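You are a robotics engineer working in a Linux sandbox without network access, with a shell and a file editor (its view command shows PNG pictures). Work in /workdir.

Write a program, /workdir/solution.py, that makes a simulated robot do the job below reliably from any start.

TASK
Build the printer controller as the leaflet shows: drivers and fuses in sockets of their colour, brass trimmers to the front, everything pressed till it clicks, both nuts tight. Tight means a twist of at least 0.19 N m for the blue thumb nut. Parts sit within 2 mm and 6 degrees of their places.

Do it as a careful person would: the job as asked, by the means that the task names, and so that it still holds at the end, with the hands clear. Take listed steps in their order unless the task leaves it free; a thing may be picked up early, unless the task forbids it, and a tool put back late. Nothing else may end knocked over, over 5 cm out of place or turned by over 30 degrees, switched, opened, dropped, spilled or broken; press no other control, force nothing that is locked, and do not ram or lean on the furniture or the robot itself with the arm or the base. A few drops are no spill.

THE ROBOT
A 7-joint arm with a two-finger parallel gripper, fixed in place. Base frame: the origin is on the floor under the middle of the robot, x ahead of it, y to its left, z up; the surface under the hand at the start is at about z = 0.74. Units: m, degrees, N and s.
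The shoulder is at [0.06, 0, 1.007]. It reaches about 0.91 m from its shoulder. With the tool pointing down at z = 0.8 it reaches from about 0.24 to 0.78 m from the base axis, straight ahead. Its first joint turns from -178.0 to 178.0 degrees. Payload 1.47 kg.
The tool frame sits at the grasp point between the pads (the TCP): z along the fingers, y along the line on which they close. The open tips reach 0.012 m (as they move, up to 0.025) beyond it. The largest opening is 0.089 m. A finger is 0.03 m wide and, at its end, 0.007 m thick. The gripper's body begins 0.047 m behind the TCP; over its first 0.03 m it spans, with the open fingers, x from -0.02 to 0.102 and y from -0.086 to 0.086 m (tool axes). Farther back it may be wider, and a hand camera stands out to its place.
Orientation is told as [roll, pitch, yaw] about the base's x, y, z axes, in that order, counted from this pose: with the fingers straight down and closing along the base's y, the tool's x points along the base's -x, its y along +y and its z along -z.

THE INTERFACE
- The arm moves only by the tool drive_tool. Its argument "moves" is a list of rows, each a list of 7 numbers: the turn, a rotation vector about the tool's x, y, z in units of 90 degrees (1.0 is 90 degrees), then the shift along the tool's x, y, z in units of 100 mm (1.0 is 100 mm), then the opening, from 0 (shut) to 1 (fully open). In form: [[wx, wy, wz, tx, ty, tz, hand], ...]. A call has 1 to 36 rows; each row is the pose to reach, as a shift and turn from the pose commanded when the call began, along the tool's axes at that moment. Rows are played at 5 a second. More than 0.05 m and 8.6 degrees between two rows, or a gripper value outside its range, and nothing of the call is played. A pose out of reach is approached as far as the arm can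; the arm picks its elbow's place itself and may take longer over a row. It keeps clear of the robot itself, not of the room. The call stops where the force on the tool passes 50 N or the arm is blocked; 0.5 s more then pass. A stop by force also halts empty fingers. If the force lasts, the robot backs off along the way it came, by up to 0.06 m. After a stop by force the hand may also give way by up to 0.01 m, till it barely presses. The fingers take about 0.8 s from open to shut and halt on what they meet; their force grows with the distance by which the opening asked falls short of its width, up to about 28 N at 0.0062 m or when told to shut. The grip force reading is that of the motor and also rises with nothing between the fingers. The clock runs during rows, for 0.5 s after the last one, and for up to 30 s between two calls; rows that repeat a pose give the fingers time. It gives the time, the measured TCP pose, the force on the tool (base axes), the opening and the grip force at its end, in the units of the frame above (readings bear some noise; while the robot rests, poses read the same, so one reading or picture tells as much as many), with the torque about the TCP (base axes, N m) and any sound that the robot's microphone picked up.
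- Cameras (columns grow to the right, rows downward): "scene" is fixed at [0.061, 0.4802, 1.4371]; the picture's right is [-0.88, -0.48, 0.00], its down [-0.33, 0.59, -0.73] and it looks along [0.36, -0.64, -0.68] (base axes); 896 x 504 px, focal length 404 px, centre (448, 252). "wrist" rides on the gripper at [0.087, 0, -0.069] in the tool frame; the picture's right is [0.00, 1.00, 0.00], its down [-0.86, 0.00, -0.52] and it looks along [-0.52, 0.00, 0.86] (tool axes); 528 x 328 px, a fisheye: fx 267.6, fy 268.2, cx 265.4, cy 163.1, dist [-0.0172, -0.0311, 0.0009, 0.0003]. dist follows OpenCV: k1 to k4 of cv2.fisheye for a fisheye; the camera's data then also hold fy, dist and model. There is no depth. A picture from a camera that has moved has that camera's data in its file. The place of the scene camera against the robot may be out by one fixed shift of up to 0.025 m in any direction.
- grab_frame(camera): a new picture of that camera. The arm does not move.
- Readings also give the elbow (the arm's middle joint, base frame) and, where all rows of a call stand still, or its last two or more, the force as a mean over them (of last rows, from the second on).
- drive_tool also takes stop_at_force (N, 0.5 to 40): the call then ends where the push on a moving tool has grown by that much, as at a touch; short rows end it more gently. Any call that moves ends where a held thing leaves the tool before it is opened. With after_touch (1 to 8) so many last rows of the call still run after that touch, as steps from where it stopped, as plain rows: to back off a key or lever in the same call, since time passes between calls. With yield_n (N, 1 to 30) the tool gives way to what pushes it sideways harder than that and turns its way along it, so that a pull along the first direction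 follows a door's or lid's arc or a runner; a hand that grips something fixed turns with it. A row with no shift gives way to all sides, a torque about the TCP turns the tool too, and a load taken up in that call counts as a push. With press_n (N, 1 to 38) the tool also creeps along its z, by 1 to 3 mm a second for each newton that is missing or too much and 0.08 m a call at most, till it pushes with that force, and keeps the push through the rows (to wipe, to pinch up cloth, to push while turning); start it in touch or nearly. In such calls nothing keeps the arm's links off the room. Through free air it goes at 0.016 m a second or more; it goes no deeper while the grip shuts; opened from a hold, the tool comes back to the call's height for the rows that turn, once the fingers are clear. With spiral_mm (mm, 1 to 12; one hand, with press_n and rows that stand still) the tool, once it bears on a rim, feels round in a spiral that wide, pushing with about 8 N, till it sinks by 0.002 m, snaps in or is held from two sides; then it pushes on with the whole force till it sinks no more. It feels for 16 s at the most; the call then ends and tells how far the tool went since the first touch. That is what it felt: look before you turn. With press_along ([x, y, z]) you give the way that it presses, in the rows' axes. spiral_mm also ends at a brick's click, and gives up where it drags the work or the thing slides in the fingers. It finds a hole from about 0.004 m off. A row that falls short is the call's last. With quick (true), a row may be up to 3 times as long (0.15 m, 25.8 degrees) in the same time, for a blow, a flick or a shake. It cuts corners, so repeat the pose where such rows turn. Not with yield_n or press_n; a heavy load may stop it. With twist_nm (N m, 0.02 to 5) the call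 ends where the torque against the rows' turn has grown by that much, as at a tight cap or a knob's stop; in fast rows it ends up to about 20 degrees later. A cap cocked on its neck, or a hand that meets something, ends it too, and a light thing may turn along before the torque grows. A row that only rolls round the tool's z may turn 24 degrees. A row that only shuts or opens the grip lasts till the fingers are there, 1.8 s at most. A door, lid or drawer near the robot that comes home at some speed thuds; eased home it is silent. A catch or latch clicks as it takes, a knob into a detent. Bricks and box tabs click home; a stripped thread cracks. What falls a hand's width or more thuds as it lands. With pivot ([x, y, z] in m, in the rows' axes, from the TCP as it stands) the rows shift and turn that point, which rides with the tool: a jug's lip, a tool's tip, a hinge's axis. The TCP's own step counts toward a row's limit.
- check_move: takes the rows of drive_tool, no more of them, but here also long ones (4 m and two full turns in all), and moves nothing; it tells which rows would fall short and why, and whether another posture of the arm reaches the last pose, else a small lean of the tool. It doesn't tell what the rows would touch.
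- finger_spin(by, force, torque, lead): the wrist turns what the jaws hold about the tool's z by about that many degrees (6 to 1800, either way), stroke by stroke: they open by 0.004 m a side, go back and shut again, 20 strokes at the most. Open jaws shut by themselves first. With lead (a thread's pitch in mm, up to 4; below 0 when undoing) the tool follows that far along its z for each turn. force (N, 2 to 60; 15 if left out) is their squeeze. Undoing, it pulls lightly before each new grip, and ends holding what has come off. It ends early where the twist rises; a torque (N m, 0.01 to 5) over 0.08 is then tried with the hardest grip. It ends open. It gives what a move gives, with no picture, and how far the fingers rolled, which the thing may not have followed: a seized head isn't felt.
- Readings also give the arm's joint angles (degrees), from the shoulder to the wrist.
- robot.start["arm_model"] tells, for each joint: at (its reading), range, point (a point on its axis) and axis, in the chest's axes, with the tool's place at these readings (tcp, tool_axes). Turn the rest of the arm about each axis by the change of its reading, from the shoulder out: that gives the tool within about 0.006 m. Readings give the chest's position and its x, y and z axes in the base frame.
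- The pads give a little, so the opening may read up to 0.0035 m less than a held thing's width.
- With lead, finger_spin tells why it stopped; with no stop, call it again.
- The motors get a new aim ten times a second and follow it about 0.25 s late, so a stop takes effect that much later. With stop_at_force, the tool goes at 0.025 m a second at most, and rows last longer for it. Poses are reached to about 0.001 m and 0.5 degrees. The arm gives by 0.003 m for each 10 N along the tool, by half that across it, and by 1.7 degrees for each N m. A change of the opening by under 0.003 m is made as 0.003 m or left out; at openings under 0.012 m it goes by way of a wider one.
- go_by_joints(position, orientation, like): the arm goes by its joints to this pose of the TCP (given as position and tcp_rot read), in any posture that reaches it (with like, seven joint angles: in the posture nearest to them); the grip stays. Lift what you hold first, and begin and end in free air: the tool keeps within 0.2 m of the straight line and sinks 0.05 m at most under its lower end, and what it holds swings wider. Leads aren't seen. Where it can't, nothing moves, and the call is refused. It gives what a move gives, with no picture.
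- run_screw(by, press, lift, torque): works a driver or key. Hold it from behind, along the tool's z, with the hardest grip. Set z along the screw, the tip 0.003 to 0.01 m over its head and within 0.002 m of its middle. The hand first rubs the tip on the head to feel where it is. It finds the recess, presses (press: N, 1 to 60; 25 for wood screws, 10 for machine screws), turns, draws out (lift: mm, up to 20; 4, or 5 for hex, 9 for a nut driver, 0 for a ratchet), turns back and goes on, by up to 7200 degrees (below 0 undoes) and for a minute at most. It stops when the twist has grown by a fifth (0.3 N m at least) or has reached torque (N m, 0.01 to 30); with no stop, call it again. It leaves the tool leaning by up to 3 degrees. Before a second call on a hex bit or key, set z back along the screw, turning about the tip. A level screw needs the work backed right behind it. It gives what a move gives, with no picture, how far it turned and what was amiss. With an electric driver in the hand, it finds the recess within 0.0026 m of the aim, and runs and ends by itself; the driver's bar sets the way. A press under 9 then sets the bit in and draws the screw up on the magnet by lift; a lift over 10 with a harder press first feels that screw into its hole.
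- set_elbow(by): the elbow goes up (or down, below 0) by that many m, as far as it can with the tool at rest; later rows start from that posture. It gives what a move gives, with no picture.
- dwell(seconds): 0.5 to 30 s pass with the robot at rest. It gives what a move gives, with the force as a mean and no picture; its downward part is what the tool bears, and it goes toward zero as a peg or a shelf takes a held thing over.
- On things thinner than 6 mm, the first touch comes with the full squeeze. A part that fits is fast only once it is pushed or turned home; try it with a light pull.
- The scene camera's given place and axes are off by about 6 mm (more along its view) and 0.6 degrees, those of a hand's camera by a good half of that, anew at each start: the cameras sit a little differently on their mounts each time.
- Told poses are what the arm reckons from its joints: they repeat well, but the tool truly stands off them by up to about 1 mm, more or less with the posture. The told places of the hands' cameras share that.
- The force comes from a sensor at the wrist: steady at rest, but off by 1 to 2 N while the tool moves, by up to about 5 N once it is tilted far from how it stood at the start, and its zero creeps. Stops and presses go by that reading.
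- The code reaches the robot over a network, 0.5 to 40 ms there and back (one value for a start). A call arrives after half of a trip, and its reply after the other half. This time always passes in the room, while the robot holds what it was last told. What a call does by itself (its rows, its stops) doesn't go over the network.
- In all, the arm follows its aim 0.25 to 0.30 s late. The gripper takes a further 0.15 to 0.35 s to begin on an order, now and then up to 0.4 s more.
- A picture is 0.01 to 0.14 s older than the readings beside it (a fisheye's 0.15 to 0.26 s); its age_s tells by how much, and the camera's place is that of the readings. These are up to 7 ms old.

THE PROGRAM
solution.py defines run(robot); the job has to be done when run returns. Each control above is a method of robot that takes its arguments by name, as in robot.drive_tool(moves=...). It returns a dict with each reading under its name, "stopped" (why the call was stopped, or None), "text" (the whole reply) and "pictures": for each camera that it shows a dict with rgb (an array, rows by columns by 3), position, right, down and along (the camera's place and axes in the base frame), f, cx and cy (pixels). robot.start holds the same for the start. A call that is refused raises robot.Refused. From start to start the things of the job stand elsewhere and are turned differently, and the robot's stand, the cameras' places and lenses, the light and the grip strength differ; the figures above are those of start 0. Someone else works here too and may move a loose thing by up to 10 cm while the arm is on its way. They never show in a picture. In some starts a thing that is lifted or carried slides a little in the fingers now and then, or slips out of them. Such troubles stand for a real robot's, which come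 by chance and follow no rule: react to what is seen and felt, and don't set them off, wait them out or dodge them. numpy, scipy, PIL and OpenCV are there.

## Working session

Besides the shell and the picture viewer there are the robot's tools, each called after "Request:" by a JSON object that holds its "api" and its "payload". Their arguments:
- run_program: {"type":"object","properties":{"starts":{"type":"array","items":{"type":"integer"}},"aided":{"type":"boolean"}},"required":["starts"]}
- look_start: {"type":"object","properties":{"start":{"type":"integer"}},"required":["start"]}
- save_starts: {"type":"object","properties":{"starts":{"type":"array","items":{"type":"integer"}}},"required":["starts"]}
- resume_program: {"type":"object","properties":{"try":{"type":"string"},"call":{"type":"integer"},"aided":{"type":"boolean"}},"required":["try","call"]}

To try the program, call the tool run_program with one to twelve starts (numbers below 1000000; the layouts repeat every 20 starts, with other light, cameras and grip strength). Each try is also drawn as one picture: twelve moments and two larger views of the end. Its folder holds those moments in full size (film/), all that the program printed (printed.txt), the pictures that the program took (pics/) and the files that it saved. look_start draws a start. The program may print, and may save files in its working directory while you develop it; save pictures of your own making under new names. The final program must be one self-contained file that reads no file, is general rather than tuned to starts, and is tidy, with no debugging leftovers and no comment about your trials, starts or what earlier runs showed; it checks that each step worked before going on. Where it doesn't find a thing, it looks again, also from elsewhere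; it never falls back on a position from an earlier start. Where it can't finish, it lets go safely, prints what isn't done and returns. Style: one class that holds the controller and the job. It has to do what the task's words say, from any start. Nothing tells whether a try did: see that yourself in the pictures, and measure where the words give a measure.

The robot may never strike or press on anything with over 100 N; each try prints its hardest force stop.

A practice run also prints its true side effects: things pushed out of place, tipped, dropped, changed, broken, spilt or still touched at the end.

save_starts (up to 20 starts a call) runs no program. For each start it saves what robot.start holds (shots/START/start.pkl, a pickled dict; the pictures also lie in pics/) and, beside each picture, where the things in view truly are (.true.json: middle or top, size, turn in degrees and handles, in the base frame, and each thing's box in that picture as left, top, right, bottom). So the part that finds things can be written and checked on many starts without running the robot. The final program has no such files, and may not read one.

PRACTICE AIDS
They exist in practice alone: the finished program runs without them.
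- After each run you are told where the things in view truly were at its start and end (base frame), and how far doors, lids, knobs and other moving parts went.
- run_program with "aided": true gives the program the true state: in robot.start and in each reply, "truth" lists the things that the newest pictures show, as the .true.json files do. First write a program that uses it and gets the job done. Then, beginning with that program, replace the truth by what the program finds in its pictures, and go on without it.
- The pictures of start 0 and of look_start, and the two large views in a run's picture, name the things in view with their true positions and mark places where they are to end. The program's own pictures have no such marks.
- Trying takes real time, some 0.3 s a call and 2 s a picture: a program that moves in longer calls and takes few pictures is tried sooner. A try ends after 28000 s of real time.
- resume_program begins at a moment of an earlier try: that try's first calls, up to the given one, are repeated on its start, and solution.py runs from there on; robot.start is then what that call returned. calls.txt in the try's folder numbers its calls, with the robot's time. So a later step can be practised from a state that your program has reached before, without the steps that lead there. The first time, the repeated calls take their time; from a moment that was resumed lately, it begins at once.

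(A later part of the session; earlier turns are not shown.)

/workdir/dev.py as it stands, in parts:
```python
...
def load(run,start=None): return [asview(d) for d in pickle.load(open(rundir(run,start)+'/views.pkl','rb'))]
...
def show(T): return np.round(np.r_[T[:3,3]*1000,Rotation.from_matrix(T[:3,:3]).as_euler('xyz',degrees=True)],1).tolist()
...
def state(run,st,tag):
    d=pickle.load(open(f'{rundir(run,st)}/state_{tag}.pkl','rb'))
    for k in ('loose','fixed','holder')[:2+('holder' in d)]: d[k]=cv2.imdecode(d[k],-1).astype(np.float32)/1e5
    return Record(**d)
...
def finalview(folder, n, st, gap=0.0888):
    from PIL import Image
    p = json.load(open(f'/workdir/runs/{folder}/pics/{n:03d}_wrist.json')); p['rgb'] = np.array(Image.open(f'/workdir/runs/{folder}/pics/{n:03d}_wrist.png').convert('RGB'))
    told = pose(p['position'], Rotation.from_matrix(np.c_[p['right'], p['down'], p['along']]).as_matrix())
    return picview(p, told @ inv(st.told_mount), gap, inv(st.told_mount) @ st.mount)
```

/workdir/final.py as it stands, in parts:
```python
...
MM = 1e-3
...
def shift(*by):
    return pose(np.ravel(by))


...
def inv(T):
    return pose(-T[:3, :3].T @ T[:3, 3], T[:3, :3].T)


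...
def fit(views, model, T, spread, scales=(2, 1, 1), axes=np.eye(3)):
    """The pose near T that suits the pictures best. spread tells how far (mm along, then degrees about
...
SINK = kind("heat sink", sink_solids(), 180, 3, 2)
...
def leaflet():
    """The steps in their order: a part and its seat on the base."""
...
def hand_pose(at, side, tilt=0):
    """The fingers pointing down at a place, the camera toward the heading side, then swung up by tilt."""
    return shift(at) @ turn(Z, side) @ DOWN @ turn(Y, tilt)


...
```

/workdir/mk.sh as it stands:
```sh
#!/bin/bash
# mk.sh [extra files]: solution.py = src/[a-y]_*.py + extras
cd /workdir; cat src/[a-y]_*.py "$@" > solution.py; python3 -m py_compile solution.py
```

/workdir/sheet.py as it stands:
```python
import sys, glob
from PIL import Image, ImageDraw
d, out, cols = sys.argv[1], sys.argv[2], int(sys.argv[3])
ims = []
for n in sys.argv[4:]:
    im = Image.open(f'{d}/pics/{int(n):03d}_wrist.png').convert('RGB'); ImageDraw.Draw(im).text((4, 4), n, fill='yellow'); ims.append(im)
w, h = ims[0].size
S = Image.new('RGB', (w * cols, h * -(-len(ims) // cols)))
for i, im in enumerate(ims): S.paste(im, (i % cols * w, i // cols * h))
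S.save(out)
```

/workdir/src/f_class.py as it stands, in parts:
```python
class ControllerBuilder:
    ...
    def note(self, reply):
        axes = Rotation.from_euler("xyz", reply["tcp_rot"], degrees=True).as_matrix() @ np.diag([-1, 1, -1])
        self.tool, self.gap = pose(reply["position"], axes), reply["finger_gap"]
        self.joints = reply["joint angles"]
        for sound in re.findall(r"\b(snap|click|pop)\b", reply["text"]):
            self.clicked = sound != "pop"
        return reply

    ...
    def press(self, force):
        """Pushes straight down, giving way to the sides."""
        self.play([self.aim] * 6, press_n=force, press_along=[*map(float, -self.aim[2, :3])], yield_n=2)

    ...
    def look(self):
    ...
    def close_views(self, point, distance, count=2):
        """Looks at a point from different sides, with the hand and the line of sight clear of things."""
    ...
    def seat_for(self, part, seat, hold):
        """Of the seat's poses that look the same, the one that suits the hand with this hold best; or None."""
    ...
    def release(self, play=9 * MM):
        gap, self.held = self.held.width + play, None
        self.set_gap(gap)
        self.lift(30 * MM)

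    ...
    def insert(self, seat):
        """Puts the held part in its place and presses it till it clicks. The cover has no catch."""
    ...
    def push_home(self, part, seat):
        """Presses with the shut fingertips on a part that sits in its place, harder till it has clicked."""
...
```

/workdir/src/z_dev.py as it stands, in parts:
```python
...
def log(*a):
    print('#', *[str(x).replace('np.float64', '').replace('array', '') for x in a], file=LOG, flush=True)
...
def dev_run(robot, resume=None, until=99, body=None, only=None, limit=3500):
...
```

View /workdir/v/a.png

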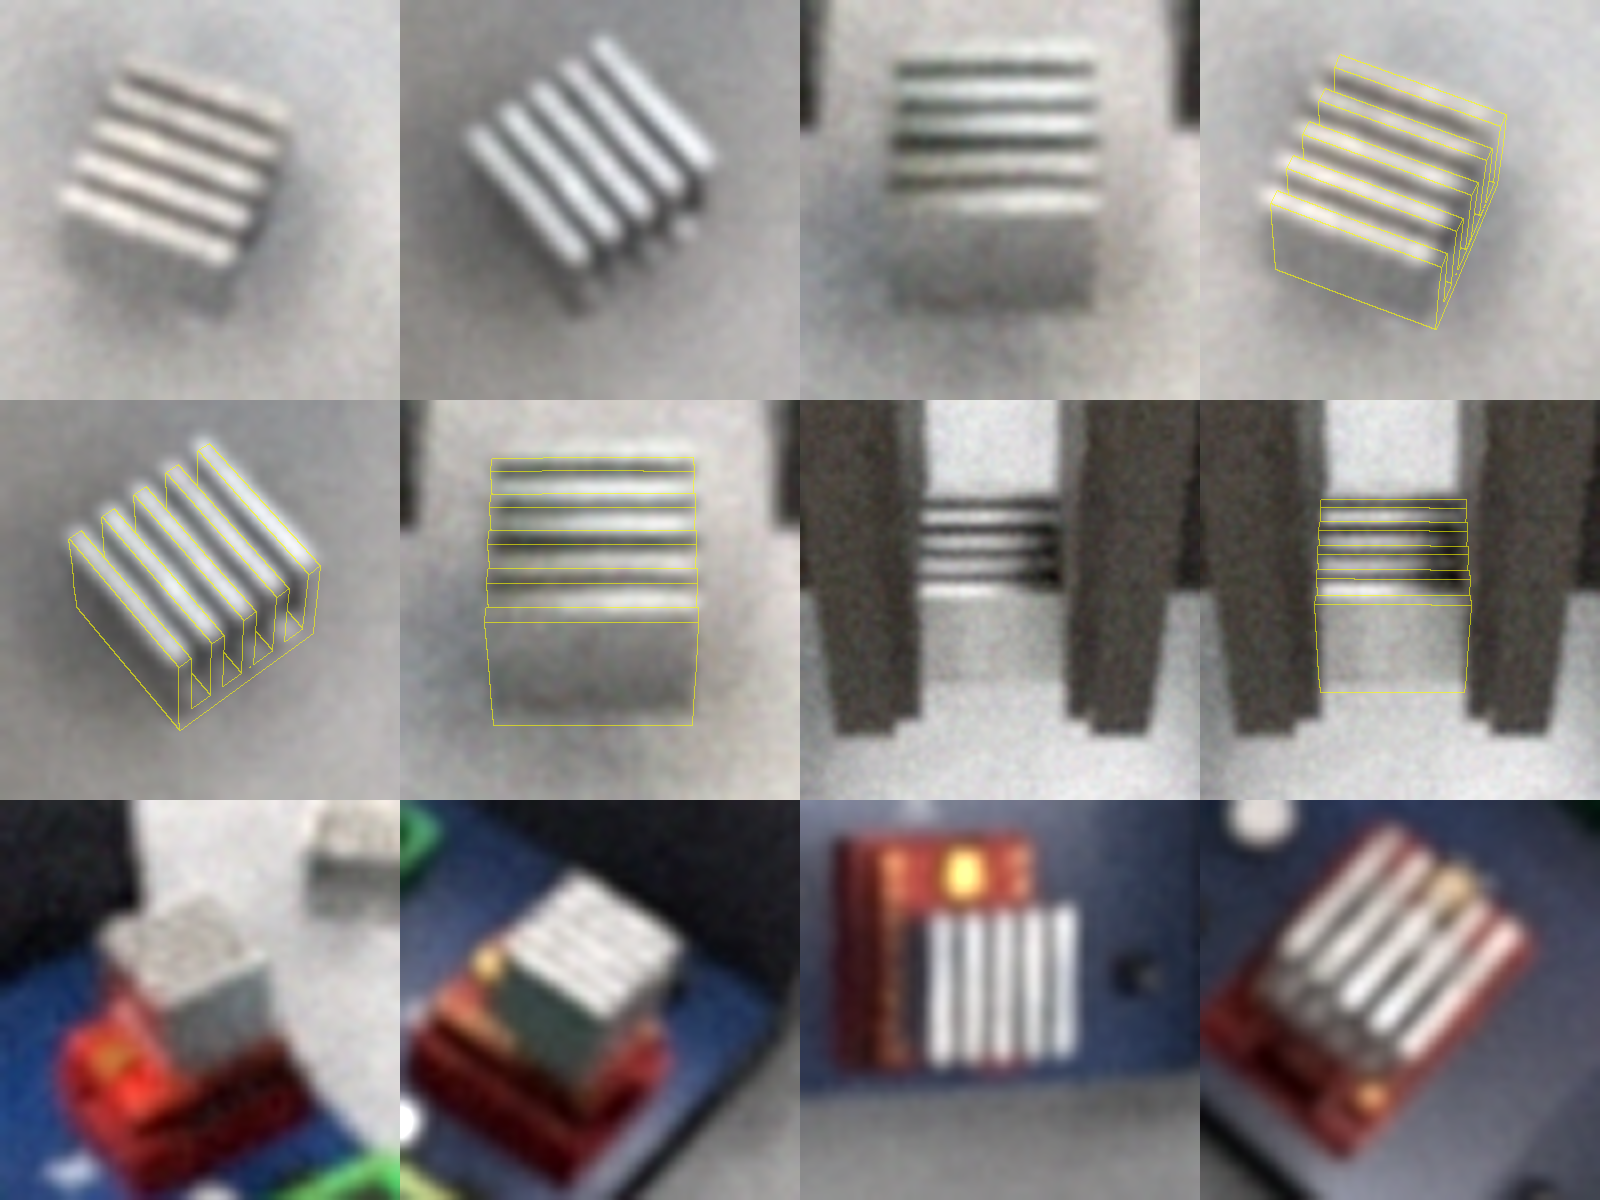

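```bash
cd /workdir && cat > t.py <<'E'
from dev import *
st = state('046', 220, 6); F = '045_start220'
for ns in ((685, 690, 699, 704, 709), (809, 813, 817, 821, 825)):
    P5 = [finalview(F, n, st) for n in ns]
    for i in range(6):
        part, seat = leaflet()[i]; seat = st.base @ seat
        best = max((fit(P5, part.model, seat @ shift(0, 0, dz * MM), (2, 2, 3, 5, 5, 5)) for dz in (0, 2, 4)), key=lambda r: r.gain)
        print(part.name, show(inv(seat) @ best.pose), round(best.score, 2))
seat = st.base @ leaflet()[6][1]
R = [fit(P5, SINK.model, seat @ shift(dx * MM, dy * MM, dz * MM), (3, 3, 3, 10, 10, 10)) for dx in (-6, -3, 0) for dy in (-3, 0, 3) for dz in (0, 3)]
for r in sorted(R, key=lambda r: -r.gain)[:6]: print(show(inv(seat) @ r.pose), round(r.score, 2), round(r.gain, 2))
E
python3 t.py
cat > x1.py <<'E'
def run(robot):
    def body(b):
        b.robot.n = 719
        b.note(robot.start); b.aim = b.tool; b.opening = 0
        b.held = Record(part=SINK, pose=inv(hand_pose((0, 0, 0.0283), 0)), rest=np.eye(4), width=b.gap)
        part, seat = leaflet()[6]; seat = b.seat_for(part, b.base @ seat, b.held.pose)
        b.look()
        print(b.robot.truth)
        b.travel = lambda *a, **k: None
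        b.push_home = lambda *a: print('would push home')
        b.insert(seat)
        del b.travel
        b.close_views(seat[:3, 3], 0.16, 1)
        print(b.robot.truth)
    dev_run(robot, resume=('046_start220', 6), body=body, limit=2000)
E
./mk.sh src/z_dev.py x1.py
```

```text
board [0.8, -0.7, 1.6, -0.3, 0.1, -0.2] 0.5
red driver [1.5, -0.4, 1.5, 0.6, 1.4, -0.1] 0.64
green driver [1.4, -0.4, 1.3, 0.6, -0.5, -0.2] 0.59
purple driver [0.8, -0.7, 1.9, 0.3, 1.2, -0.2] 0.62
white driver [0.3, -0.9, 1.6, -0.3, 0.3, -0.2] 0.74
blue driver [-0.0, -0.8, 1.9, -0.0, 0.3, 0.2] 0.66
board [1.2, -1.1, 2.6, -0.3, -0.1, -0.1] 0.49
red driver [2.0, -0.2, 3.6, 5.4, 1.4, -1.1] 0.23
green driver [1.8, -0.8, 2.5, 0.7, -0.1, -0.2] 0.61
purple driver [1.3, -1.2, 2.6, -0.4, 0.5, -0.1] 0.63
white driver [0.9, -1.1, 2.5, -0.3, 0.5, 0.0] 0.74
blue driver [0.7, -1.1, 2.7, 0.3, 0.2, 0.0] 0.67
[2.5, -0.9, 2.7, -0.1, -1.6, 0.2] 0.6 24.48
[2.3, -0.9, 2.9, 0.1, -0.4, 0.0] 0.59 24.39
[2.4, -1.0, 2.9, -0.7, -0.9, 0.2] 0.59 24.34
[2.3, -1.1, 2.9, -1.1, -0.4, 0.2] 0.59 24.34
[2.4, -0.6, 2.9, 1.3, -0.9, 0.0] 0.59 24.2
[1.6, -0.8, 2.3, 0.7, 0.8, -0.2] 0.52 19.53
```

Request:
{"api": "resume_program", "payload": {"try": "045_start220", "call": 719, "aided": true}}

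```text
start 220: the program ran to its end; ended at 987 s after 24 calls; force stops 0; side effects: none; picture: runs/047_start220/film.png
truly, at the start (base frame, m): controller cover middle [0.545, 0.011, 0.756], turned -92.0 degrees; controller board middle [0.279, 0.102, 0.757], turned -88.0 degrees; red stepper driver middle [0.311, -0.287, 0.746], turned -70.0 degrees; green stepper driver middle [0.274, -0.049, 0.746], turned -100.0 degrees; purple stepper driver middle [0.239, -0.215, 0.746], turned 168.0 degrees; white stepper driver middle [0.336, -0.143, 0.746], turned -100.0 degrees; blue stepper driver middle [0.279, -0.13, 0.746], turned -49.0 degrees; small heat sink middle [0.49, -0.131, 0.746], turned 117.0 degrees; small heat sink middle [0.574, -0.206, 0.746], turned 21.0 degrees; small heat sink middle [0.484, 0.078, 0.746], turned -46.0 degrees; small heat sink middle [0.279, -0.083, 0.746], turned 38.0 degrees; small heat sink middle [0.365, 0.045, 0.746], turned -71.0 degrees; radio module middle [0.221, -0.07, 0.747], turned -20.0 degrees; red fuse middle [0.425, 0.18, 0.755], turned -90.0 degrees; yellow fuse middle [0.381, 0.18, 0.755], turned -90.0 degrees; green terminal block middle [0.444, 0.108, 0.747], turned 69.0 degrees
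truly, at the end (base frame, m): controller cover middle [0.545, 0.011, 0.756], turned -92.0 degrees; controller board middle [0.423, -0.025, 0.756], turned -90.0 degrees; red stepper driver middle [0.437, 0.043, 0.761], turned -90.0 degrees; green stepper driver middle [0.437, 0.009, 0.761], turned -90.0 degrees; purple stepper driver middle [0.438, -0.025, 0.761], turned -90.0 degrees; white stepper driver middle [0.438, -0.059, 0.761], turned -90.0 degrees; blue stepper driver middle [0.438, -0.093, 0.761], turned -90.0 degrees; small heat sink middle [0.49, -0.131, 0.746], turned 117.0 degrees; small heat sink middle [0.574, -0.206, 0.746], turned 21.0 degrees; small heat sink middle [0.484, 0.078, 0.746], turned -46.0 degrees; small heat sink middle [0.439, 0.043, 0.773], turned 90.0 degrees; small heat sink middle [0.365, 0.045, 0.746], turned -71.0 degrees; radio module middle [0.221, -0.07, 0.747], turned -20.0 degrees; red fuse middle [0.425, 0.18, 0.755], turned -90.0 degrees; yellow fuse middle [0.381, 0.18, 0.755], turned -90.0 degrees; green terminal block middle [0.444, 0.108, 0.747], turned 69.0 degrees
al block', 'centre': [0.444, 0.108, 0.747], 'size': [0.021, 0.011, 0.021], 'yaw': 69.0, 'tilt': 95, 'foot_top_z': [0.74, 0.753]}]
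[{'name': 'controller cover', 'centre': [0.545, 0.011, 0.756], 'size': [0.23, 0.058, 0.008], 'yaw': -92.0, 'tilt': 0, 'foot_top_z': [0.752, 0.76]}, {'name': 'controller board', 'centre': [0.423, -0.025, 0.756], 'size': [0.2, 0.058, 0.011], 'yaw': -90.0, 'tilt': 0, 'foot_top_z': [0.751, 0.762]}, {'name': 'red stepper driver', 'centre': [0.437, 0.043, 0.761], 'size': [0.015, 0.02, 0.012], 'yaw': -90.0, 'tilt': 0, 'foot_top_z': [0.755, 0.767]}, {'name': 'green stepper driver', 'centre': [0.437, 0.009, 0.761], 'size': [0.015, 0.02, 0.012], 'yaw': -90.0, 'tilt': 0, 'foot_top_z': [0.755, 0.767]}, {'name': 'purple stepper driver', 'centre': [0.438, -0.025, 0.761], 'size': [0.015, 0.02, 0.012], 'yaw': -90.0, 'tilt': 0, 'foot_top_z': [0.755, 0.767]}, {'name': 'white stepper driver', 'centre': [0.438, -0.059, 0.761], 'size': [0.015, 0.02, 0.012], 'yaw': -90.0, 'tilt': 0, 'foot_top_z': [0.755, 0.767]}, {'name': 'blue stepper driver', 'centre': [0.438, -0.093, 0.761], 'size': [0.015, 0.02, 0.012], 'yaw': -90.0, 'tilt': 0, 'foot_top_z': [0.755, 0.767]}, {'name': 'small heat sink', 'centre': [0.49, -0.131, 0.746], 'size': [0.013, 0.013, 0.012], 'yaw': 117.0, 'tilt': 0, 'foot_top_z': [0.74, 0.752]}, {'name': 'small heat sink', 'centre': [0.574, -0.206, 0.746], 'size': [0.013, 0.013, 0.012], 'yaw': 21.0, 'tilt': 0, 'foot_top_z': [0.74, 0.752]}, {'name': 'small heat sink', 'centre': [0.484, 0.078, 0.746], 'size': [0.013, 0.013, 0.012], 'yaw': -46.0, 'tilt': 0, 'foot_top_z': [0.74, 0.752]}, {'name': 'small heat sink', 'centre': [0.439, 0.043, 0.773], 'size': [0.013, 0.013, 0.012], 'yaw': 90.0, 'tilt': 0, 'foot_top_z': [0.767, 0.779]}, {'name': 'small heat sink', 'centre': [0.365, 0.045, 0.746], 'size': [0.013, 0.013, 0.012], 'yaw': -71.0, 'tilt': 0, 'foot_top_z': [0.74, 0.752]}, {'name':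 'radio module', 'centre': [0.221, -0.07, 0.747], 'size': [0.02, 0.015, 0.013], 'yaw': -20.0, 'tilt': 0, 'foot_top_z': [0.74, 0.753]}, {'name': 'red fuse', 'centre': [0.425, 0.18, 0.755], 'size': [0.019, 0.005, 0.019], 'yaw': -90.0, 'tilt': 0, 'foot_top_z': [0.745, 0.764]}, {'name': 'yellow fuse', 'centre': [0.381, 0.18, 0.755], 'size': [0.019, 0.005, 0.019], 'yaw': -90.0, 'tilt': 0, 'foot_top_z': [0.745, 0.764]}, {'name': 'green terminal block', 'centre': [0.444, 0.108, 0.747], 'size': [0.021, 0.011, 0.021], 'yaw': 69.0, 'tilt': 95, 'foot_top_z': [0.74, 0.753]}]
```

```bash
cd /workdir && cut -c1-260 runs/047_start220/log.txt; cat > t.py <<'E'
from dev import *
st = state('046', 220, 6); F = '045_start220'
V = [v for v in load('046', 220) if 'portray' in v.name][-5:]
for i in range(2):
    part, seat = leaflet()[i]; seat = st.base @ seat
    print(part.name, show(inv(seat) @ fit(V, part.model, seat, (2, 2, 3, 5, 5, 5)).pose))
for v, n, m in zip(V, (685, 690, 699, 704, 709), (809, 813, 817, 821, 825)):
    print(show(v.tool), show(finalview(F, n, st).tool), show(finalview(F, m, st).tool))
E
python3 t.py
```

```text
721 picture 0 body<dev_run<<module>
# truth in hand [0.7 0.8 1.1] tilt 0 yaw 0
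723 picture 1 check_hold<offer<insert
# truth in hand [0.7 0.8 1.1] tilt 0 yaw 0
# in hand ((0.63), (0.92), ([1.1, 0. , 0.1]), ([-0. , -1.3,  0. ])) ((0.44), (0.61), ([ 0.1, -0. , -2. ]), ([-0. , -1.4,  0.1])) gap 0.0
724 follow<offer 3 438.3 43.9 808.1 [0.1, 0.0, -89.9] F [-0.6, -0.3, 0.0] g 12.8 q7 -85
726 follow<settle 1 438.3 43.7 809.2 [0.1, -0.1, -89.5] F [-0.3, -0.5, 0.0] g 12.8 q7 -82
728 follow<settle 1 439.1 43.2 809.2 [0.1, -0.1, -89.5] F [-0.5, -0.1, 0.0] g 12.8 q7 -83
730 creep<feel 20 4 438.8 43.6 795.6 [0.1, -0.1, -89.5] F [-0.3, -0.5, 0.7] g 12.8 q7 -94 stopped in row 16: TOUCH
# touched [ 0.  -0.2  0.9] seat yaw in tool 0
731 press<insert 6 7 2 438.9 43.9 794.3 [0.0, 0.1, -89.7] F [-2.7, 0.6, 10.9] g 12.8 q7 -95 heard: snap
# offered [ 0.3 -0.3 -0.4]
# pressed [ 0.3 -0.3 -0.4] True
732 press<insert 6 3 2 438.7 44.0 794.4 [0.2, 0.0, -89.6] F [2.5, -1.1, 0.0] g 12.8 q7 -94
733 set_gap<release 3 438.1 44.1 794.1 [0.0, 0.2, -89.7] F [-0.2, -0.5, 0.0] g 22.0 q7 -94
734 follow<lift 4 438.5 44.1 824.6 [0.0, 0.2, -89.7] F [-0.5, -0.1, -0.3] g 22.0 q7 -73
736 follow<mend_posture 6 477.1 47.7 960.0 [-0.2, 0.4, -89.8] F [-0.3, -0.2, 0.2] g 88.7 q7 -69
# mend [ 71. -19. -60. 127. -18.  64. -70.] (0, 60, (-83.77269279811236))
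737 swing<mend_posture go_by_joints [0.47719350694065543, 0.04847244337308909, 0.96] [0.0, 0.0, -89.60000000000001] [np.float64(6.627307201887636), -15, 0, 130, 0, 60, np.float64(-83.77269279811236)] 477.6 49.1 960.1 [0.2, 0.0, -89.8] F [-0.3, -0.2, 0.3] g 88.
741 follow<travel 5 437.9 30.7 843.6 [-0.3, 0.1, -89.8] F [-0.2, -0.2, 0.1] g 88.7 q7 -86
743 picture 2 close_views<body<dev_run
board [-0.1, -0.1, 0.5, -0.2, 0.1, 0.0]
red driver [0.2, -0.1, 0.7, -0.2, 0.2, 0.3]
[415.0, -36.4, 872.7, 179.8, 4.6, -124.5] [413.1, -36.6, 871.5, 179.9, 4.5, -124.5] [412.4, -36.4, 872.1, 179.8, 4.6, -124.3]
[433.1, -35.3, 873.0, -179.9, 5.0, -44.8] [432.0, -35.7, 873.1, 180.0, 5.0, -45.1] [432.8, -36.4, 872.9, 179.8, 4.7, -45.5]
[378.2, -25.1, 864.3, 179.9, -25.0, 0.4] [377.7, -25.3, 864.8, 180.0, -24.9, 0.0] [377.7, -24.6, 864.1, 180.0, -24.8, 0.1]
[432.0, -15.2, 873.3, -179.9, 4.8, 45.3] [433.1, -16.3, 872.8, -179.8, 5.3, 45.2] [432.7, -16.8, 873.0, -179.7, 5.4, 45.1]
[414.7, -11.9, 872.6, -179.8, 5.0, 125.5] [415.2, -12.8, 872.6, -180.0, 5.3, 125.5] [415.4, -13.3, 873.1, -179.7, 5.2, 125.6]
```

```bash
cd /workdir && cat > x1.py <<'E'
def run(robot):
    def body(b):
        print(robot.start['text'].split('truth')[0])
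        b.robot.n = 727
        b.note(robot.start); b.aim = b.tool; b.opening = 0
        b.held = Record(part=SINK, pose=inv(hand_pose((0, 0, 0.0283), 0)), rest=np.eye(4), width=b.gap)
        part, seat = leaflet()[6]; seat = b.seat_for(part, b.base @ seat, b.held.pose)
        def tell():
            b.look(); print([(t['name'][:7], t['centre'], t['tilt'], t['foot_top_z']) for t in b.robot.truth if 'board' in t['name'] or abs(t['centre'][0] - 0.438) < 0.01 and -0.01 < t['centre'][1] < 0.06])
        b.press(16); b.press(3); b.release(); tell()
        b.clicked = False
        try: b.push_home(part, seat)
        except Trouble as t: print(t)
        tell()
    dev_run(robot, resume=('046_start220', 6), body=body, limit=2000)
E
./mk.sh src/z_dev.py x1.py; grep -h "pop" runs/0[34]*/log.txt | cut -c1-150 | head -40
```

```text
1363 _dropping_play<follow 5 485.0 299.9 797.4 [-0.1, 48.0, -44.3] F [0.2, 1.1, 0.5] g 6.8 q7 -145 heard: pop
466 _dropping_play<press 6 3 340.7 420.2 786.5 [-0.3, 0.0, -134.9] F [0.0, 0.8, 2.6] g 15.0 q7 25 heard: pop
574 _dropping_play<press 6 3 487.8 59.4 786.7 [0.2, -0.1, 89.9] F [-0.4, 0.5, 3.1] g 20.5 q7 112 heard: pop
222 set_gap<release 3 384.3 446.0 785.1 [-0.3, -0.1, -134.8] F [0.0, -0.1, -0.1] g 24.3 q7 10 heard: pop
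262 press<insert 6 3 409.0 422.1 787.4 [0.0, 0.0, -44.5] F [1.0, 0.7, 3.6] g 20.4 q7 -83 heard: pop
479 set_gap<release 3 398.4 362.4 787.1 [-0.1, 0.2, -134.8] F [-0.6, 0.1, -0.5] g 24.5 q7 5 heard: pop
441 press<insert 6 3 315.2 445.0 786.4 [0.1, -0.2, -45.2] F [-1.2, 0.1, 2.9] g 20.4 q7 -75 heard: pop
281 press<insert 6 3 487.5 8.6 786.7 [-0.2, -0.1, 90.0] F [0.4, 0.3, 2.6] g 20.5 q7 88 heard: pop
238 press<insert 6 3 488.3 93.8 786.9 [0.1, 0.3, 90.1] F [-1.3, 0.0, 2.6] g 20.4 q7 113 heard: pop
417 press<insert 6 3 488.1 -43.3 786.3 [0.2, 0.0, 89.9] F [-2.0, 2.0, 4.5] g 20.4 q7 88 heard: pop
246 _press<insert 6 3 349.3 411.0 787.7 [0.3, 0.2, -45.2] F [5.6, 7.2, 2.1] g 20.3 q7 -76 heard: pop
231 _press<insert 6 3 350.4 410.5 786.6 [0.1, 0.2, 135.3] F [1.3, 0.8, 4.1] g 20.4 q7 103 heard: pop
273 _press<insert 6 3 374.3 385.8 787.5 [0.4, 0.2, -45.0] F [4.8, 6.6, 2.2] g 20.4 q7 -72 heard: pop
263 _press<insert 6 3 373.7 456.8 786.5 [0.4, 0.0, -45.2] F [5.5, 7.6, 2.4] g 20.3 q7 -79 heard: pop
268 press<insert 6 3 2 436.6 42.7 787.1 [-0.3, 0.6, 179.9] F [2.4, -0.5, 3.9] g 15.1 q7 8 heard: pop
321 press<insert 6 3 2 436.9 13.2 786.5 [0.3, -0.1, -90.1] F [0.8, -0.6, 4.9] g 20.4 q7 -87 heard: pop
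587 press<insert 6 3 2 436.8 -91.4 787.6 [-0.7, 0.2, 90.1] F [4.1, -0.9, 1.9] g 20.4 q7 74 heard: pop
233 press<insert 6 3 2 420.5 410.0 786.1 [0.4, 0.0, -45.0] F [1.1, 1.5, 3.2] g 20.3 q7 -69 heard: pop
501 press<insert 6 3 2 445.4 385.8 786.7 [-0.6, -0.1, 134.9] F [0.9, 0.8, 5.1] g 20.3 q7 91 heard: pop
274 press<insert 6 3 2 337.8 492.4 787.2 [-0.1, -0.2, 135.1] F [0.9, 1.0, 5.7] g 20.3 q7 96 heard: pop
434 press<insert 6 3 2 487.1 7.0 786.8 [-0.4, 0.1, 89.8] F [2.4, -0.5, 3.3] g 20.4 q7 82 heard: pop
227 press<insert 6 3 2 243.2 516.2 786.3 [-0.6, 0.2, 134.9] F [1.7, 1.8, 4.2] g 20.4 q7 112 heard: pop
266 press<insert 6 3 2 267.6 491.8 786.3 [-0.6, -0.5, 134.9] F [-0.4, 0.8, 4.8] g 20.4 q7 111 heard: pop
305 press<insert 6 3 2 291.4 468.4 786.6 [-0.2, 0.0, 134.9] F [1.1, 1.8, 3.9] g 20.4 q7 112 heard: pop
402 press<insert 6 3 2 338.2 492.0 787.0 [0.4, 0.3, -45.2] F [0.9, 1.5, 5.4] g 20.5 q7 -84 heard: pop
220 press<insert 6 3 2 349.7 480.8 787.1 [0.4, 0.1, -45.0] F [0.6, 1.1, 4.6] g 20.3 q7 -80 heard: pop
272 press<insert 6 3 2 373.5 457.2 787.0 [0.1, 0.2, 134.8] F [0.2, 1.5, 4.5] g 20.3 q7 101 heard: pop
263 press<insert 6 3 2 436.1 42.9 786.3 [-0.3, 0.6, 179.5] F [2.6, -0.9, 3.1] g 15.1 q7 8 heard: pop
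316 press<insert 6 3 2 436.6 9.4 787.5 [-0.6, 0.0, 89.9] F [4.0, 0.1, 1.6] g 20.4 q7 92 heard: pop
427 press<insert 6 3 2 437.0 -58.5 786.7 [-0.1, -0.1, 89.8] F [2.2, 0.4, 3.1] g 20.4 q7 82 heard: pop
232 press<insert 6 3 2 349.0 481.3 787.0 [0.3, 0.1, -45.1] F [-0.6, 0.0, 5.3] g 20.3 q7 -76 heard: pop
286 press<insert 6 3 2 373.3 457.1 787.0 [-0.6, -0.2, 134.8] F [-0.3, 1.0, 4.8] g 20.3 q7 102 heard: pop
376 press<insert 6 3 2 421.3 409.2 786.6 [-0.7, -0.2, 134.9] F [0.3, 1.5, 4.5] g 20.3 q7 97 heard: pop
338 press<insert 6 3 2 437.4 142.4 786.3 [0.7, 0.5, -90.2] F [2.6, 1.4, 0.9] g 20.4 q7 -80 heard: pop
380 press<insert 6 3 2 437.3 104.4 787.2 [0.2, 0.2, -90.3] F [2.0, 0.9, 4.0] g 20.4 q7 -84 heard: pop
427 press<insert 6 3 2 437.8 74.7 786.9 [-0.3, 0.4, 179.7] F [1.3, 1.8, 2.6] g 15.3 q7 6 heard: pop
299 press<insert 6 3 2 243.7 515.2 787.0 [0.7, 0.5, -44.7] F [0.3, 2.1, 4.8] g 20.5 q7 -56 heard: pop
236 press<insert 6 3 2 437.4 43.0 787.8 [-0.4, -0.1, 90.0] F [3.3, 0.8, -0.3] g 20.4 q7 74 heard: pop
231 press<insert 6 3 2 486.9 97.9 786.3 [-0.5, 0.0, 90.1] F [2.9, 0.5, 3.2] g 20.3 q7 115 heard: pop
274 press<insert 6 3 2 487.0 59.6 787.1 [-0.7, -0.1, 90.3] F [2.0, 0.6, 3.4] g 20.3 q7 107 heard: pop
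```

Request:
{"api": "resume_program", "payload": {"try": "045_start220", "call": 727, "aided": true}}

```text
start 220: the program ran to its end; ended at 1006 s after 25 calls; force stops 0; side effects: none; picture: runs/048_start220/film.png
truly, at the start (base frame, m): controller cover middle [0.545, 0.011, 0.756], turned -92.0 degrees; controller board middle [0.279, 0.102, 0.757], turned -88.0 degrees; red stepper driver middle [0.311, -0.287, 0.746], turned -70.0 degrees; green stepper driver middle [0.274, -0.049, 0.746], turned -100.0 degrees; purple stepper driver middle [0.239, -0.215, 0.746], turned 168.0 degrees; white stepper driver middle [0.336, -0.143, 0.746], turned -100.0 degrees; blue stepper driver middle [0.279, -0.13, 0.746], turned -49.0 degrees; small heat sink middle [0.49, -0.131, 0.746], turned 117.0 degrees; small heat sink middle [0.574, -0.206, 0.746], turned 21.0 degrees; small heat sink middle [0.484, 0.078, 0.746], turned -46.0 degrees; small heat sink middle [0.279, -0.083, 0.746], turned 38.0 degrees; small heat sink middle [0.365, 0.045, 0.746], turned -71.0 degrees; radio module middle [0.221, -0.07, 0.747], turned -20.0 degrees; red fuse middle [0.425, 0.18, 0.755], turned -90.0 degrees; yellow fuse middle [0.381, 0.18, 0.755], turned -90.0 degrees; green terminal block middle [0.444, 0.108, 0.747], turned 69.0 degrees
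truly, at the end (base frame, m): controller cover middle [0.545, 0.011, 0.756], turned -92.0 degrees; controller board middle [0.423, -0.025, 0.756], turned -90.0 degrees; red stepper driver middle [0.437, 0.043, 0.761], turned -90.0 degrees; green stepper driver middle [0.437, 0.009, 0.761], turned -90.0 degrees; purple stepper driver middle [0.438, -0.025, 0.761], turned -90.0 degrees; white stepper driver middle [0.438, -0.059, 0.761], turned -90.0 degrees; blue stepper driver middle [0.438, -0.093, 0.761], turned -90.0 degrees; small heat sink middle [0.574, -0.206, 0.746], turned 21.0 degrees; small heat sink middle [0.484, 0.078, 0.746], turned -46.0 degrees; small heat sink middle [0.439, 0.043, 0.773], turned 90.0 degrees; small heat sink middle [0.365, 0.045, 0.746], turned -71.0 degrees; radio module middle [0.221, -0.07, 0.747], turned -20.0 degrees; red fuse middle [0.425, 0.18, 0.755], turned -90.0 degrees; yellow fuse middle [0.381, 0.18, 0.755], turned -90.0 degrees; green terminal block middle [0.444, 0.108, 0.747], turned 69.0 degrees; green terminal block middle [0.323, -0.037, 0.745], turned -179.0 degrees
clock: 971.4
position: [0.4389, 0.044, 0.7951]
tcp_rot: [0.3, -0.2, -89.9]
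ft_force: [-2.9, -0.2, 10.1]
mean force: [-2.46, -0.27, 7.02]
torque: [0.06, -0.05, 0.03]
finger_gap: 0.0128
grasp_force: 26.9
joint angles: [81.0, 8.3, -72.6, 146.9, 14.9, 31.2, -94.3]
elbow: [0.1181, 0.0491, 1.295]
joints allow a turn about the tool's z of: [310.0, -80.0]
chest position: [-0.0001, 0.0, 1.0068]
chest axes: [[1.0, 0.0, 0.0002], [0.0, 1.0, 0.0], [-0.0002, 0.0, 1.0]]
[('control', [0.423, -0.025, 0.756], 0, [0.751, 0.762]), ('red ste', [0.437, 0.043, 0.761], 0, [0.755, 0.767]), ('green s', [0.437, 0.009, 0.761], 0, [0.755, 0.767]), ('small h', [0.439, 0.043, 0.773], 0, [0.767, 0.779])]
it did not click
[('control', [0.423, -0.025, 0.756], 0, [0.751, 0.762]), ('red ste', [0.437, 0.043, 0.761], 0, [0.755, 0.767]), ('green s', [0.437, 0.009, 0.761], 0, [0.755, 0.767]), ('small h', [0.439, 0.043, 0.773], 0, [0.767, 0.779])]
```

```bash
cd /workdir && cut -c1-200 runs/048_start220/log.txt; sed -n '711,750p' runs/045_start220/calls.txt | awk '{printf "%s:%s:%s ", $1, $2, substr($4,1,5)}'
```

```text
728 press<body 6 16 2 438.8 44.1 794.3 [0.5, -0.3, -90.0] F [-1.7, -1.4, 12.9] g 13.3 q7 -94 heard: snap
729 press<body 6 3 2 438.5 43.9 794.5 [0.7, 0.1, -89.5] F [6.4, 0.4, -7.6] g 12.8 q7 -94
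730 set_gap<release 3 438.6 43.9 794.4 [0.7, 0.1, -89.6] F [-0.3, -0.2, 0.2] g 22.0 q7 -94
731 follow<lift 4 436.6 43.4 825.2 [0.3, 0.2, -89.6] F [-0.2, -0.7, -0.4] g 22.0 q7 -73
733 picture 0 tell<body<dev_run
735 follow<mend_posture 6 476.9 48.5 960.2 [0.2, 0.3, -89.5] F [-0.4, -0.3, -0.2] g 0.0 q7 -68
# mend [ 72. -19. -60. 127. -18.  64. -69.] (0, 60, (-83.89037077528906))
736 swing<mend_posture go_by_joints [0.4772088844916976, 0.04833990795598729, 0.96] [0.0, 0.0, -89.50052360050347] [np.float64(6.609105624207492), -15, 0, 130, 0, 60, np.float64(-83.89037077528906)] 4
739 follow<travel 6 439.2 44.0 817.9 [-0.2, 0.0, -89.5] F [-0.5, -0.3, 0.0] g 0.0 q7 -84
741 follow<settle 1 437.9 43.5 812.2 [-0.1, 0.0, -89.6] F [-0.4, -0.2, 0.3] g 0.0 q7 -84
743 follow<settle 1 438.6 42.9 812.5 [0.4, -0.2, -89.5] F [-0.4, -0.2, 0.2] g 0.0 q7 -83
745 creep<feel 15 4 439.1 43.8 803.0 [0.0, 0.0, -89.6] F [-0.4, -0.2, 0.7] g 0.0 q7 -83 stopped in row 13: TOUCH
# tips touch [0.5 0.2 0.2]
746 press<push_home 6 14 2 439.3 43.8 802.6 [0.3, 0.1, -89.7] F [-1.7, -1.5, 15.1] g 0.0 q7 -83
747 press<push_home 6 22 2 439.2 43.7 802.6 [0.5, 0.2, -89.6] F [-0.1, 0.5, 19.3] g 0.0 q7 -84
748 press<push_home 6 32 2 439.1 43.7 802.2 [1.0, 0.2, -89.6] F [-1.8, -0.7, 31.0] g 0.0 q7 -83
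# pushed [ 0.5  0.1 -0.6] False
749 press<push_home 6 3 2 434.5 43.4 802.9 [-0.1, 0.2, -89.6] F [1.4, 0.0, 2.8] g 0.0 q7 -84
750 follow<lift 4 432.7 43.7 830.6 [-0.3, 0.2, -89.6] F [-0.6, -0.2, 0.0] g 0.0 q7 -84
752 picture 1 tell<body<dev_run
711:944.9:dwell 712:947.9:drive 713:949.2:dwell 714:950.8:drive 715:952.4:drive 716:952.4:check 717:957.5:drive 718:958.9:dwell 719:958.9:grab_ 720:960.3:drive 721:961.7:dwell 722:962.4:drive 723:963.8:dwell 724:964.5:drive 725:965.9:dwell 726:969.6:drive 727:971.4:drive 728:973.1:drive 729:974.9:drive 730:976.5:drive 731:977.8:drive 732:977.9:check 733:979.6:drive 734:981.8:go_by 735:983.1:dwell 736:983.2:check 737:984.9:drive 738:986.3:dwell 739:987.2:drive 740:988.5:dwell 741:991.2:drive 742:993.0:drive 743:994.8:drive 744:996.5:drive 745:998.3:drive 746:999.7:drive 747:1001.0:dwell 748:1002.2:drive 749:1003.5:drive 750:1003.6:check 
```

```bash
cd /workdir && cat > x1.py <<'E'
def run(robot):
    print(robot.start['text'].split('truth')[0].split('joint angles')[0], re.findall('heard.*', robot.start['text']))
    robot.dwell(seconds=0.5)
    t = robot.grab_frame(camera='wrist')['truth']
    print([(t['name'][:7], t['centre'], t['tilt'], t['foot_top_z']) for t in t if 'board' in t['name'] or abs(t['centre'][0] - 0.438) < 0.01 and -0.1 < t['centre'][1] < 0.06])
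E
./mk.sh src/z_dev.py x1.py
```

```text
(no output)
```

Request:
{"api": "resume_program", "payload": {"try": "045_start220", "call": 729, "aided": true}}

```text
start 220: the program ran to its end; ended at 976 s after 2 calls; force stops 0; side effects: ctl sink3 is still touched; picture: runs/049_start220/film.png
truly, at the start (base frame, m): controller cover middle [0.545, 0.011, 0.756], turned -92.0 degrees; controller board middle [0.279, 0.102, 0.757], turned -88.0 degrees; red stepper driver middle [0.311, -0.287, 0.746], turned -70.0 degrees; green stepper driver middle [0.274, -0.049, 0.746], turned -100.0 degrees; purple stepper driver middle [0.239, -0.215, 0.746], turned 168.0 degrees; white stepper driver middle [0.336, -0.143, 0.746], turned -100.0 degrees; blue stepper driver middle [0.279, -0.13, 0.746], turned -49.0 degrees; small heat sink middle [0.49, -0.131, 0.746], turned 117.0 degrees; small heat sink middle [0.574, -0.206, 0.746], turned 21.0 degrees; small heat sink middle [0.484, 0.078, 0.746], turned -46.0 degrees; small heat sink middle [0.279, -0.083, 0.746], turned 38.0 degrees; small heat sink middle [0.365, 0.045, 0.746], turned -71.0 degrees; radio module middle [0.221, -0.07, 0.747], turned -20.0 degrees; red fuse middle [0.425, 0.18, 0.755], turned -90.0 degrees; yellow fuse middle [0.381, 0.18, 0.755], turned -90.0 degrees; green terminal block middle [0.444, 0.108, 0.747], turned 69.0 degrees
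truly, at the end (base frame, m): controller cover middle [0.545, 0.011, 0.756], turned -92.0 degrees; controller board middle [0.423, -0.025, 0.758], turned -90.0 degrees; red stepper driver middle [0.437, 0.043, 0.763], turned -90.0 degrees; green stepper driver middle [0.437, 0.009, 0.763], turned -90.0 degrees; purple stepper driver middle [0.437, -0.025, 0.763], turned -90.0 degrees; white stepper driver middle [0.437, -0.059, 0.763], turned -90.0 degrees; blue stepper driver middle [0.437, -0.093, 0.763], turned -90.0 degrees; small heat sink middle [0.484, 0.078, 0.746], turned -46.0 degrees; small heat sink middle [0.439, 0.043, 0.774], turned 90.0 degrees; small heat sink middle [0.365, 0.045, 0.746], turned -71.0 degrees; radio module middle [0.221, -0.07, 0.747], turned -20.0 degrees; red fuse middle [0.425, 0.18, 0.755], turned -90.0 degrees; yellow fuse middle [0.381, 0.18, 0.755], turned -90.0 degrees; green terminal block middle [0.444, 0.108, 0.747], turned 69.0 degrees; green terminal block middle [0.323, -0.037, 0.745], turned -179.0 degrees; cover fan middle [0.335, -0.194, 0.745], turned 98.0 degrees
clock: 974.9
position: [0.438, 0.0437, 0.7944]
tcp_rot: [1.0, -0.2, -90.0]
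ft_force: [1.8, -0.3, 0.1]
mean force: [2.14, -0.51, 2.25]
torque: [0.09, 0.03, 0.03]
finger_gap: 0.0128
grasp_force: 26.9
 ['heard: pop']
[('control', [0.423, -0.025, 0.758], 0, [0.752, 0.764]), ('red ste', [0.437, 0.043, 0.763], 1, [0.757, 0.769]), ('green s', [0.437, 0.009, 0.763], 0, [0.757, 0.769]), ('purple ', [0.437, -0.025, 0.763], 0, [0.757, 0.769]), ('white s', [0.437, -0.059, 0.763], 0, [0.757, 0.769]), ('blue st', [0.437, -0.093, 0.763], 0, [0.757, 0.77]), ('small h', [0.439, 0.043, 0.774], 1, [0.768, 0.78])]
```

Request:
{"api": "resume_program", "payload": {"try": "045_start220", "call": 746, "aided": true}}

```text
start 220: the program ran to its end; ended at 1001 s after 2 calls; force stops 0; side effects: none; picture: runs/050_start220/film.png
truly, at the start (base frame, m): controller cover middle [0.545, 0.011, 0.756], turned -92.0 degrees; controller board middle [0.279, 0.102, 0.757], turned -88.0 degrees; red stepper driver middle [0.311, -0.287, 0.746], turned -70.0 degrees; green stepper driver middle [0.274, -0.049, 0.746], turned -100.0 degrees; purple stepper driver middle [0.239, -0.215, 0.746], turned 168.0 degrees; white stepper driver middle [0.336, -0.143, 0.746], turned -100.0 degrees; blue stepper driver middle [0.279, -0.13, 0.746], turned -49.0 degrees; small heat sink middle [0.49, -0.131, 0.746], turned 117.0 degrees; small heat sink middle [0.574, -0.206, 0.746], turned 21.0 degrees; small heat sink middle [0.484, 0.078, 0.746], turned -46.0 degrees; small heat sink middle [0.279, -0.083, 0.746], turned 38.0 degrees; small heat sink middle [0.365, 0.045, 0.746], turned -71.0 degrees; radio module middle [0.221, -0.07, 0.747], turned -20.0 degrees; red fuse middle [0.425, 0.18, 0.755], turned -90.0 degrees; yellow fuse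 middle [0.381, 0.18, 0.755], turned -90.0 degrees; green terminal block middle [0.444, 0.108, 0.747], turned 69.0 degrees
truly, at the end (base frame, m): controller cover middle [0.545, 0.011, 0.756], turned -92.0 degrees; controller board middle [0.423, -0.025, 0.758], turned -90.0 degrees; red stepper driver middle [0.437, 0.043, 0.763], turned -90.0 degrees; green stepper driver middle [0.437, 0.009, 0.763], turned -90.0 degrees; purple stepper driver middle [0.437, -0.025, 0.763], turned -90.0 degrees; white stepper driver middle [0.437, -0.059, 0.763], turned -90.0 degrees; blue stepper driver middle [0.437, -0.093, 0.763], turned -90.0 degrees; small heat sink middle [0.574, -0.206, 0.746], turned 21.0 degrees; small heat sink middle [0.484, 0.078, 0.746], turned -46.0 degrees; small heat sink middle [0.439, 0.043, 0.774], turned 90.0 degrees; small heat sink middle [0.365, 0.045, 0.746], turned -71.0 degrees; radio module middle [0.221, -0.07, 0.747], turned -20.0 degrees; red fuse middle [0.425, 0.18, 0.755], turned -90.0 degrees; yellow fuse middle [0.381, 0.18, 0.755], turned -90.0 degrees; green terminal block middle [0.444, 0.108, 0.747], turned 69.0 degrees; green terminal block middle [0.323, -0.037, 0.745], turned -179.0 degrees
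clock: 999.7
position: [0.4327, 0.0428, 0.8311]
tcp_rot: [-0.4, -0.2, -89.5]
ft_force: [-0.4, -0.3, 0.1]
torque: [0.05, -0.06, 0.02]
finger_gap: 0.0
grasp_force: 21.6
 []
[('control', [0.423, -0.025, 0.758], 0, [0.752, 0.763]), ('red ste', [0.437, 0.043, 0.763], 0, [0.756, 0.769]), ('green s', [0.437, 0.009, 0.763], 0, [0.756, 0.769]), ('purple ', [0.437, -0.025, 0.763], 0, [0.756, 0.769]), ('white s', [0.437, -0.059, 0.763], 0, [0.756, 0.769]), ('blue st', [0.437, -0.093, 0.763], 0, [0.756, 0.769]), ('small h', [0.439, 0.043, 0.774], 0, [0.768, 0.78])]
```

```bash
cd /workdir; cat > t.py <<'E'
import glob, re, collections, numpy as np
rows = []
for f in sorted(glob.glob('runs/04[03]_*/log.txt') + glob.glob('runs/039_*/log.txt')):
    step = None; last = None
    for l in open(f):
        m = re.search(r'checkpoint (\d+)', l)
        if m: step = int(m[1])
        m = re.match(r'\d+ press<(\w+) 6 (\d+) 2 (\S+) (\S+) (\S+) .*F \[(.*?)\]', l)
        if m:
            F = [float(x) for x in m[6].split(',')]
            if m[1] == 'insert' and int(m[2]) == 3 and last: rows.append((step, last[0], last[1], F[2], 'pop' in l, np.hypot(*F[:2])))
            last = int(m[2]), F[2]
        elif 'pop' in l: print('other', f[5:17], step, l[:120].strip())
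kinds = {0: 'board', **{i: 'driver' for i in range(1, 6)}, **{i: 'sink' for i in range(6, 11)}, 11: 'fuse', 12: 'fuse', 13: 'radio', 14: 'tb', 15: 'tb', 16: 'cover', 17: 'fan'}
G = collections.defaultdict(list)
for r in rows: G[kinds[r[0]], r[1]].append(r[2:])
for k, v in sorted(G.items()):
    v = np.array(v, float); print(k, len(v), 'pops', int(v[:, 2].sum()), 'F before %.1f..%.1f' % (v[:, 0].min(), v[:, 0].max()), 'after %.1f %.1f %.1f' % tuple(np.percentile(v[:, 1], (0, 50, 100))), 'side %.1f %.1f' % tuple(np.percentile(v[:, 3], (50, 100))))
E
python3 t.py
```

```text
Traceback (most recent call last):
  File "/workdir/t.py", line 16, in <module>
    for r in rows: G[kinds[r[0]], r[1]].append(r[2:])
                     ~~~~~^^^^^^
KeyError: None
```

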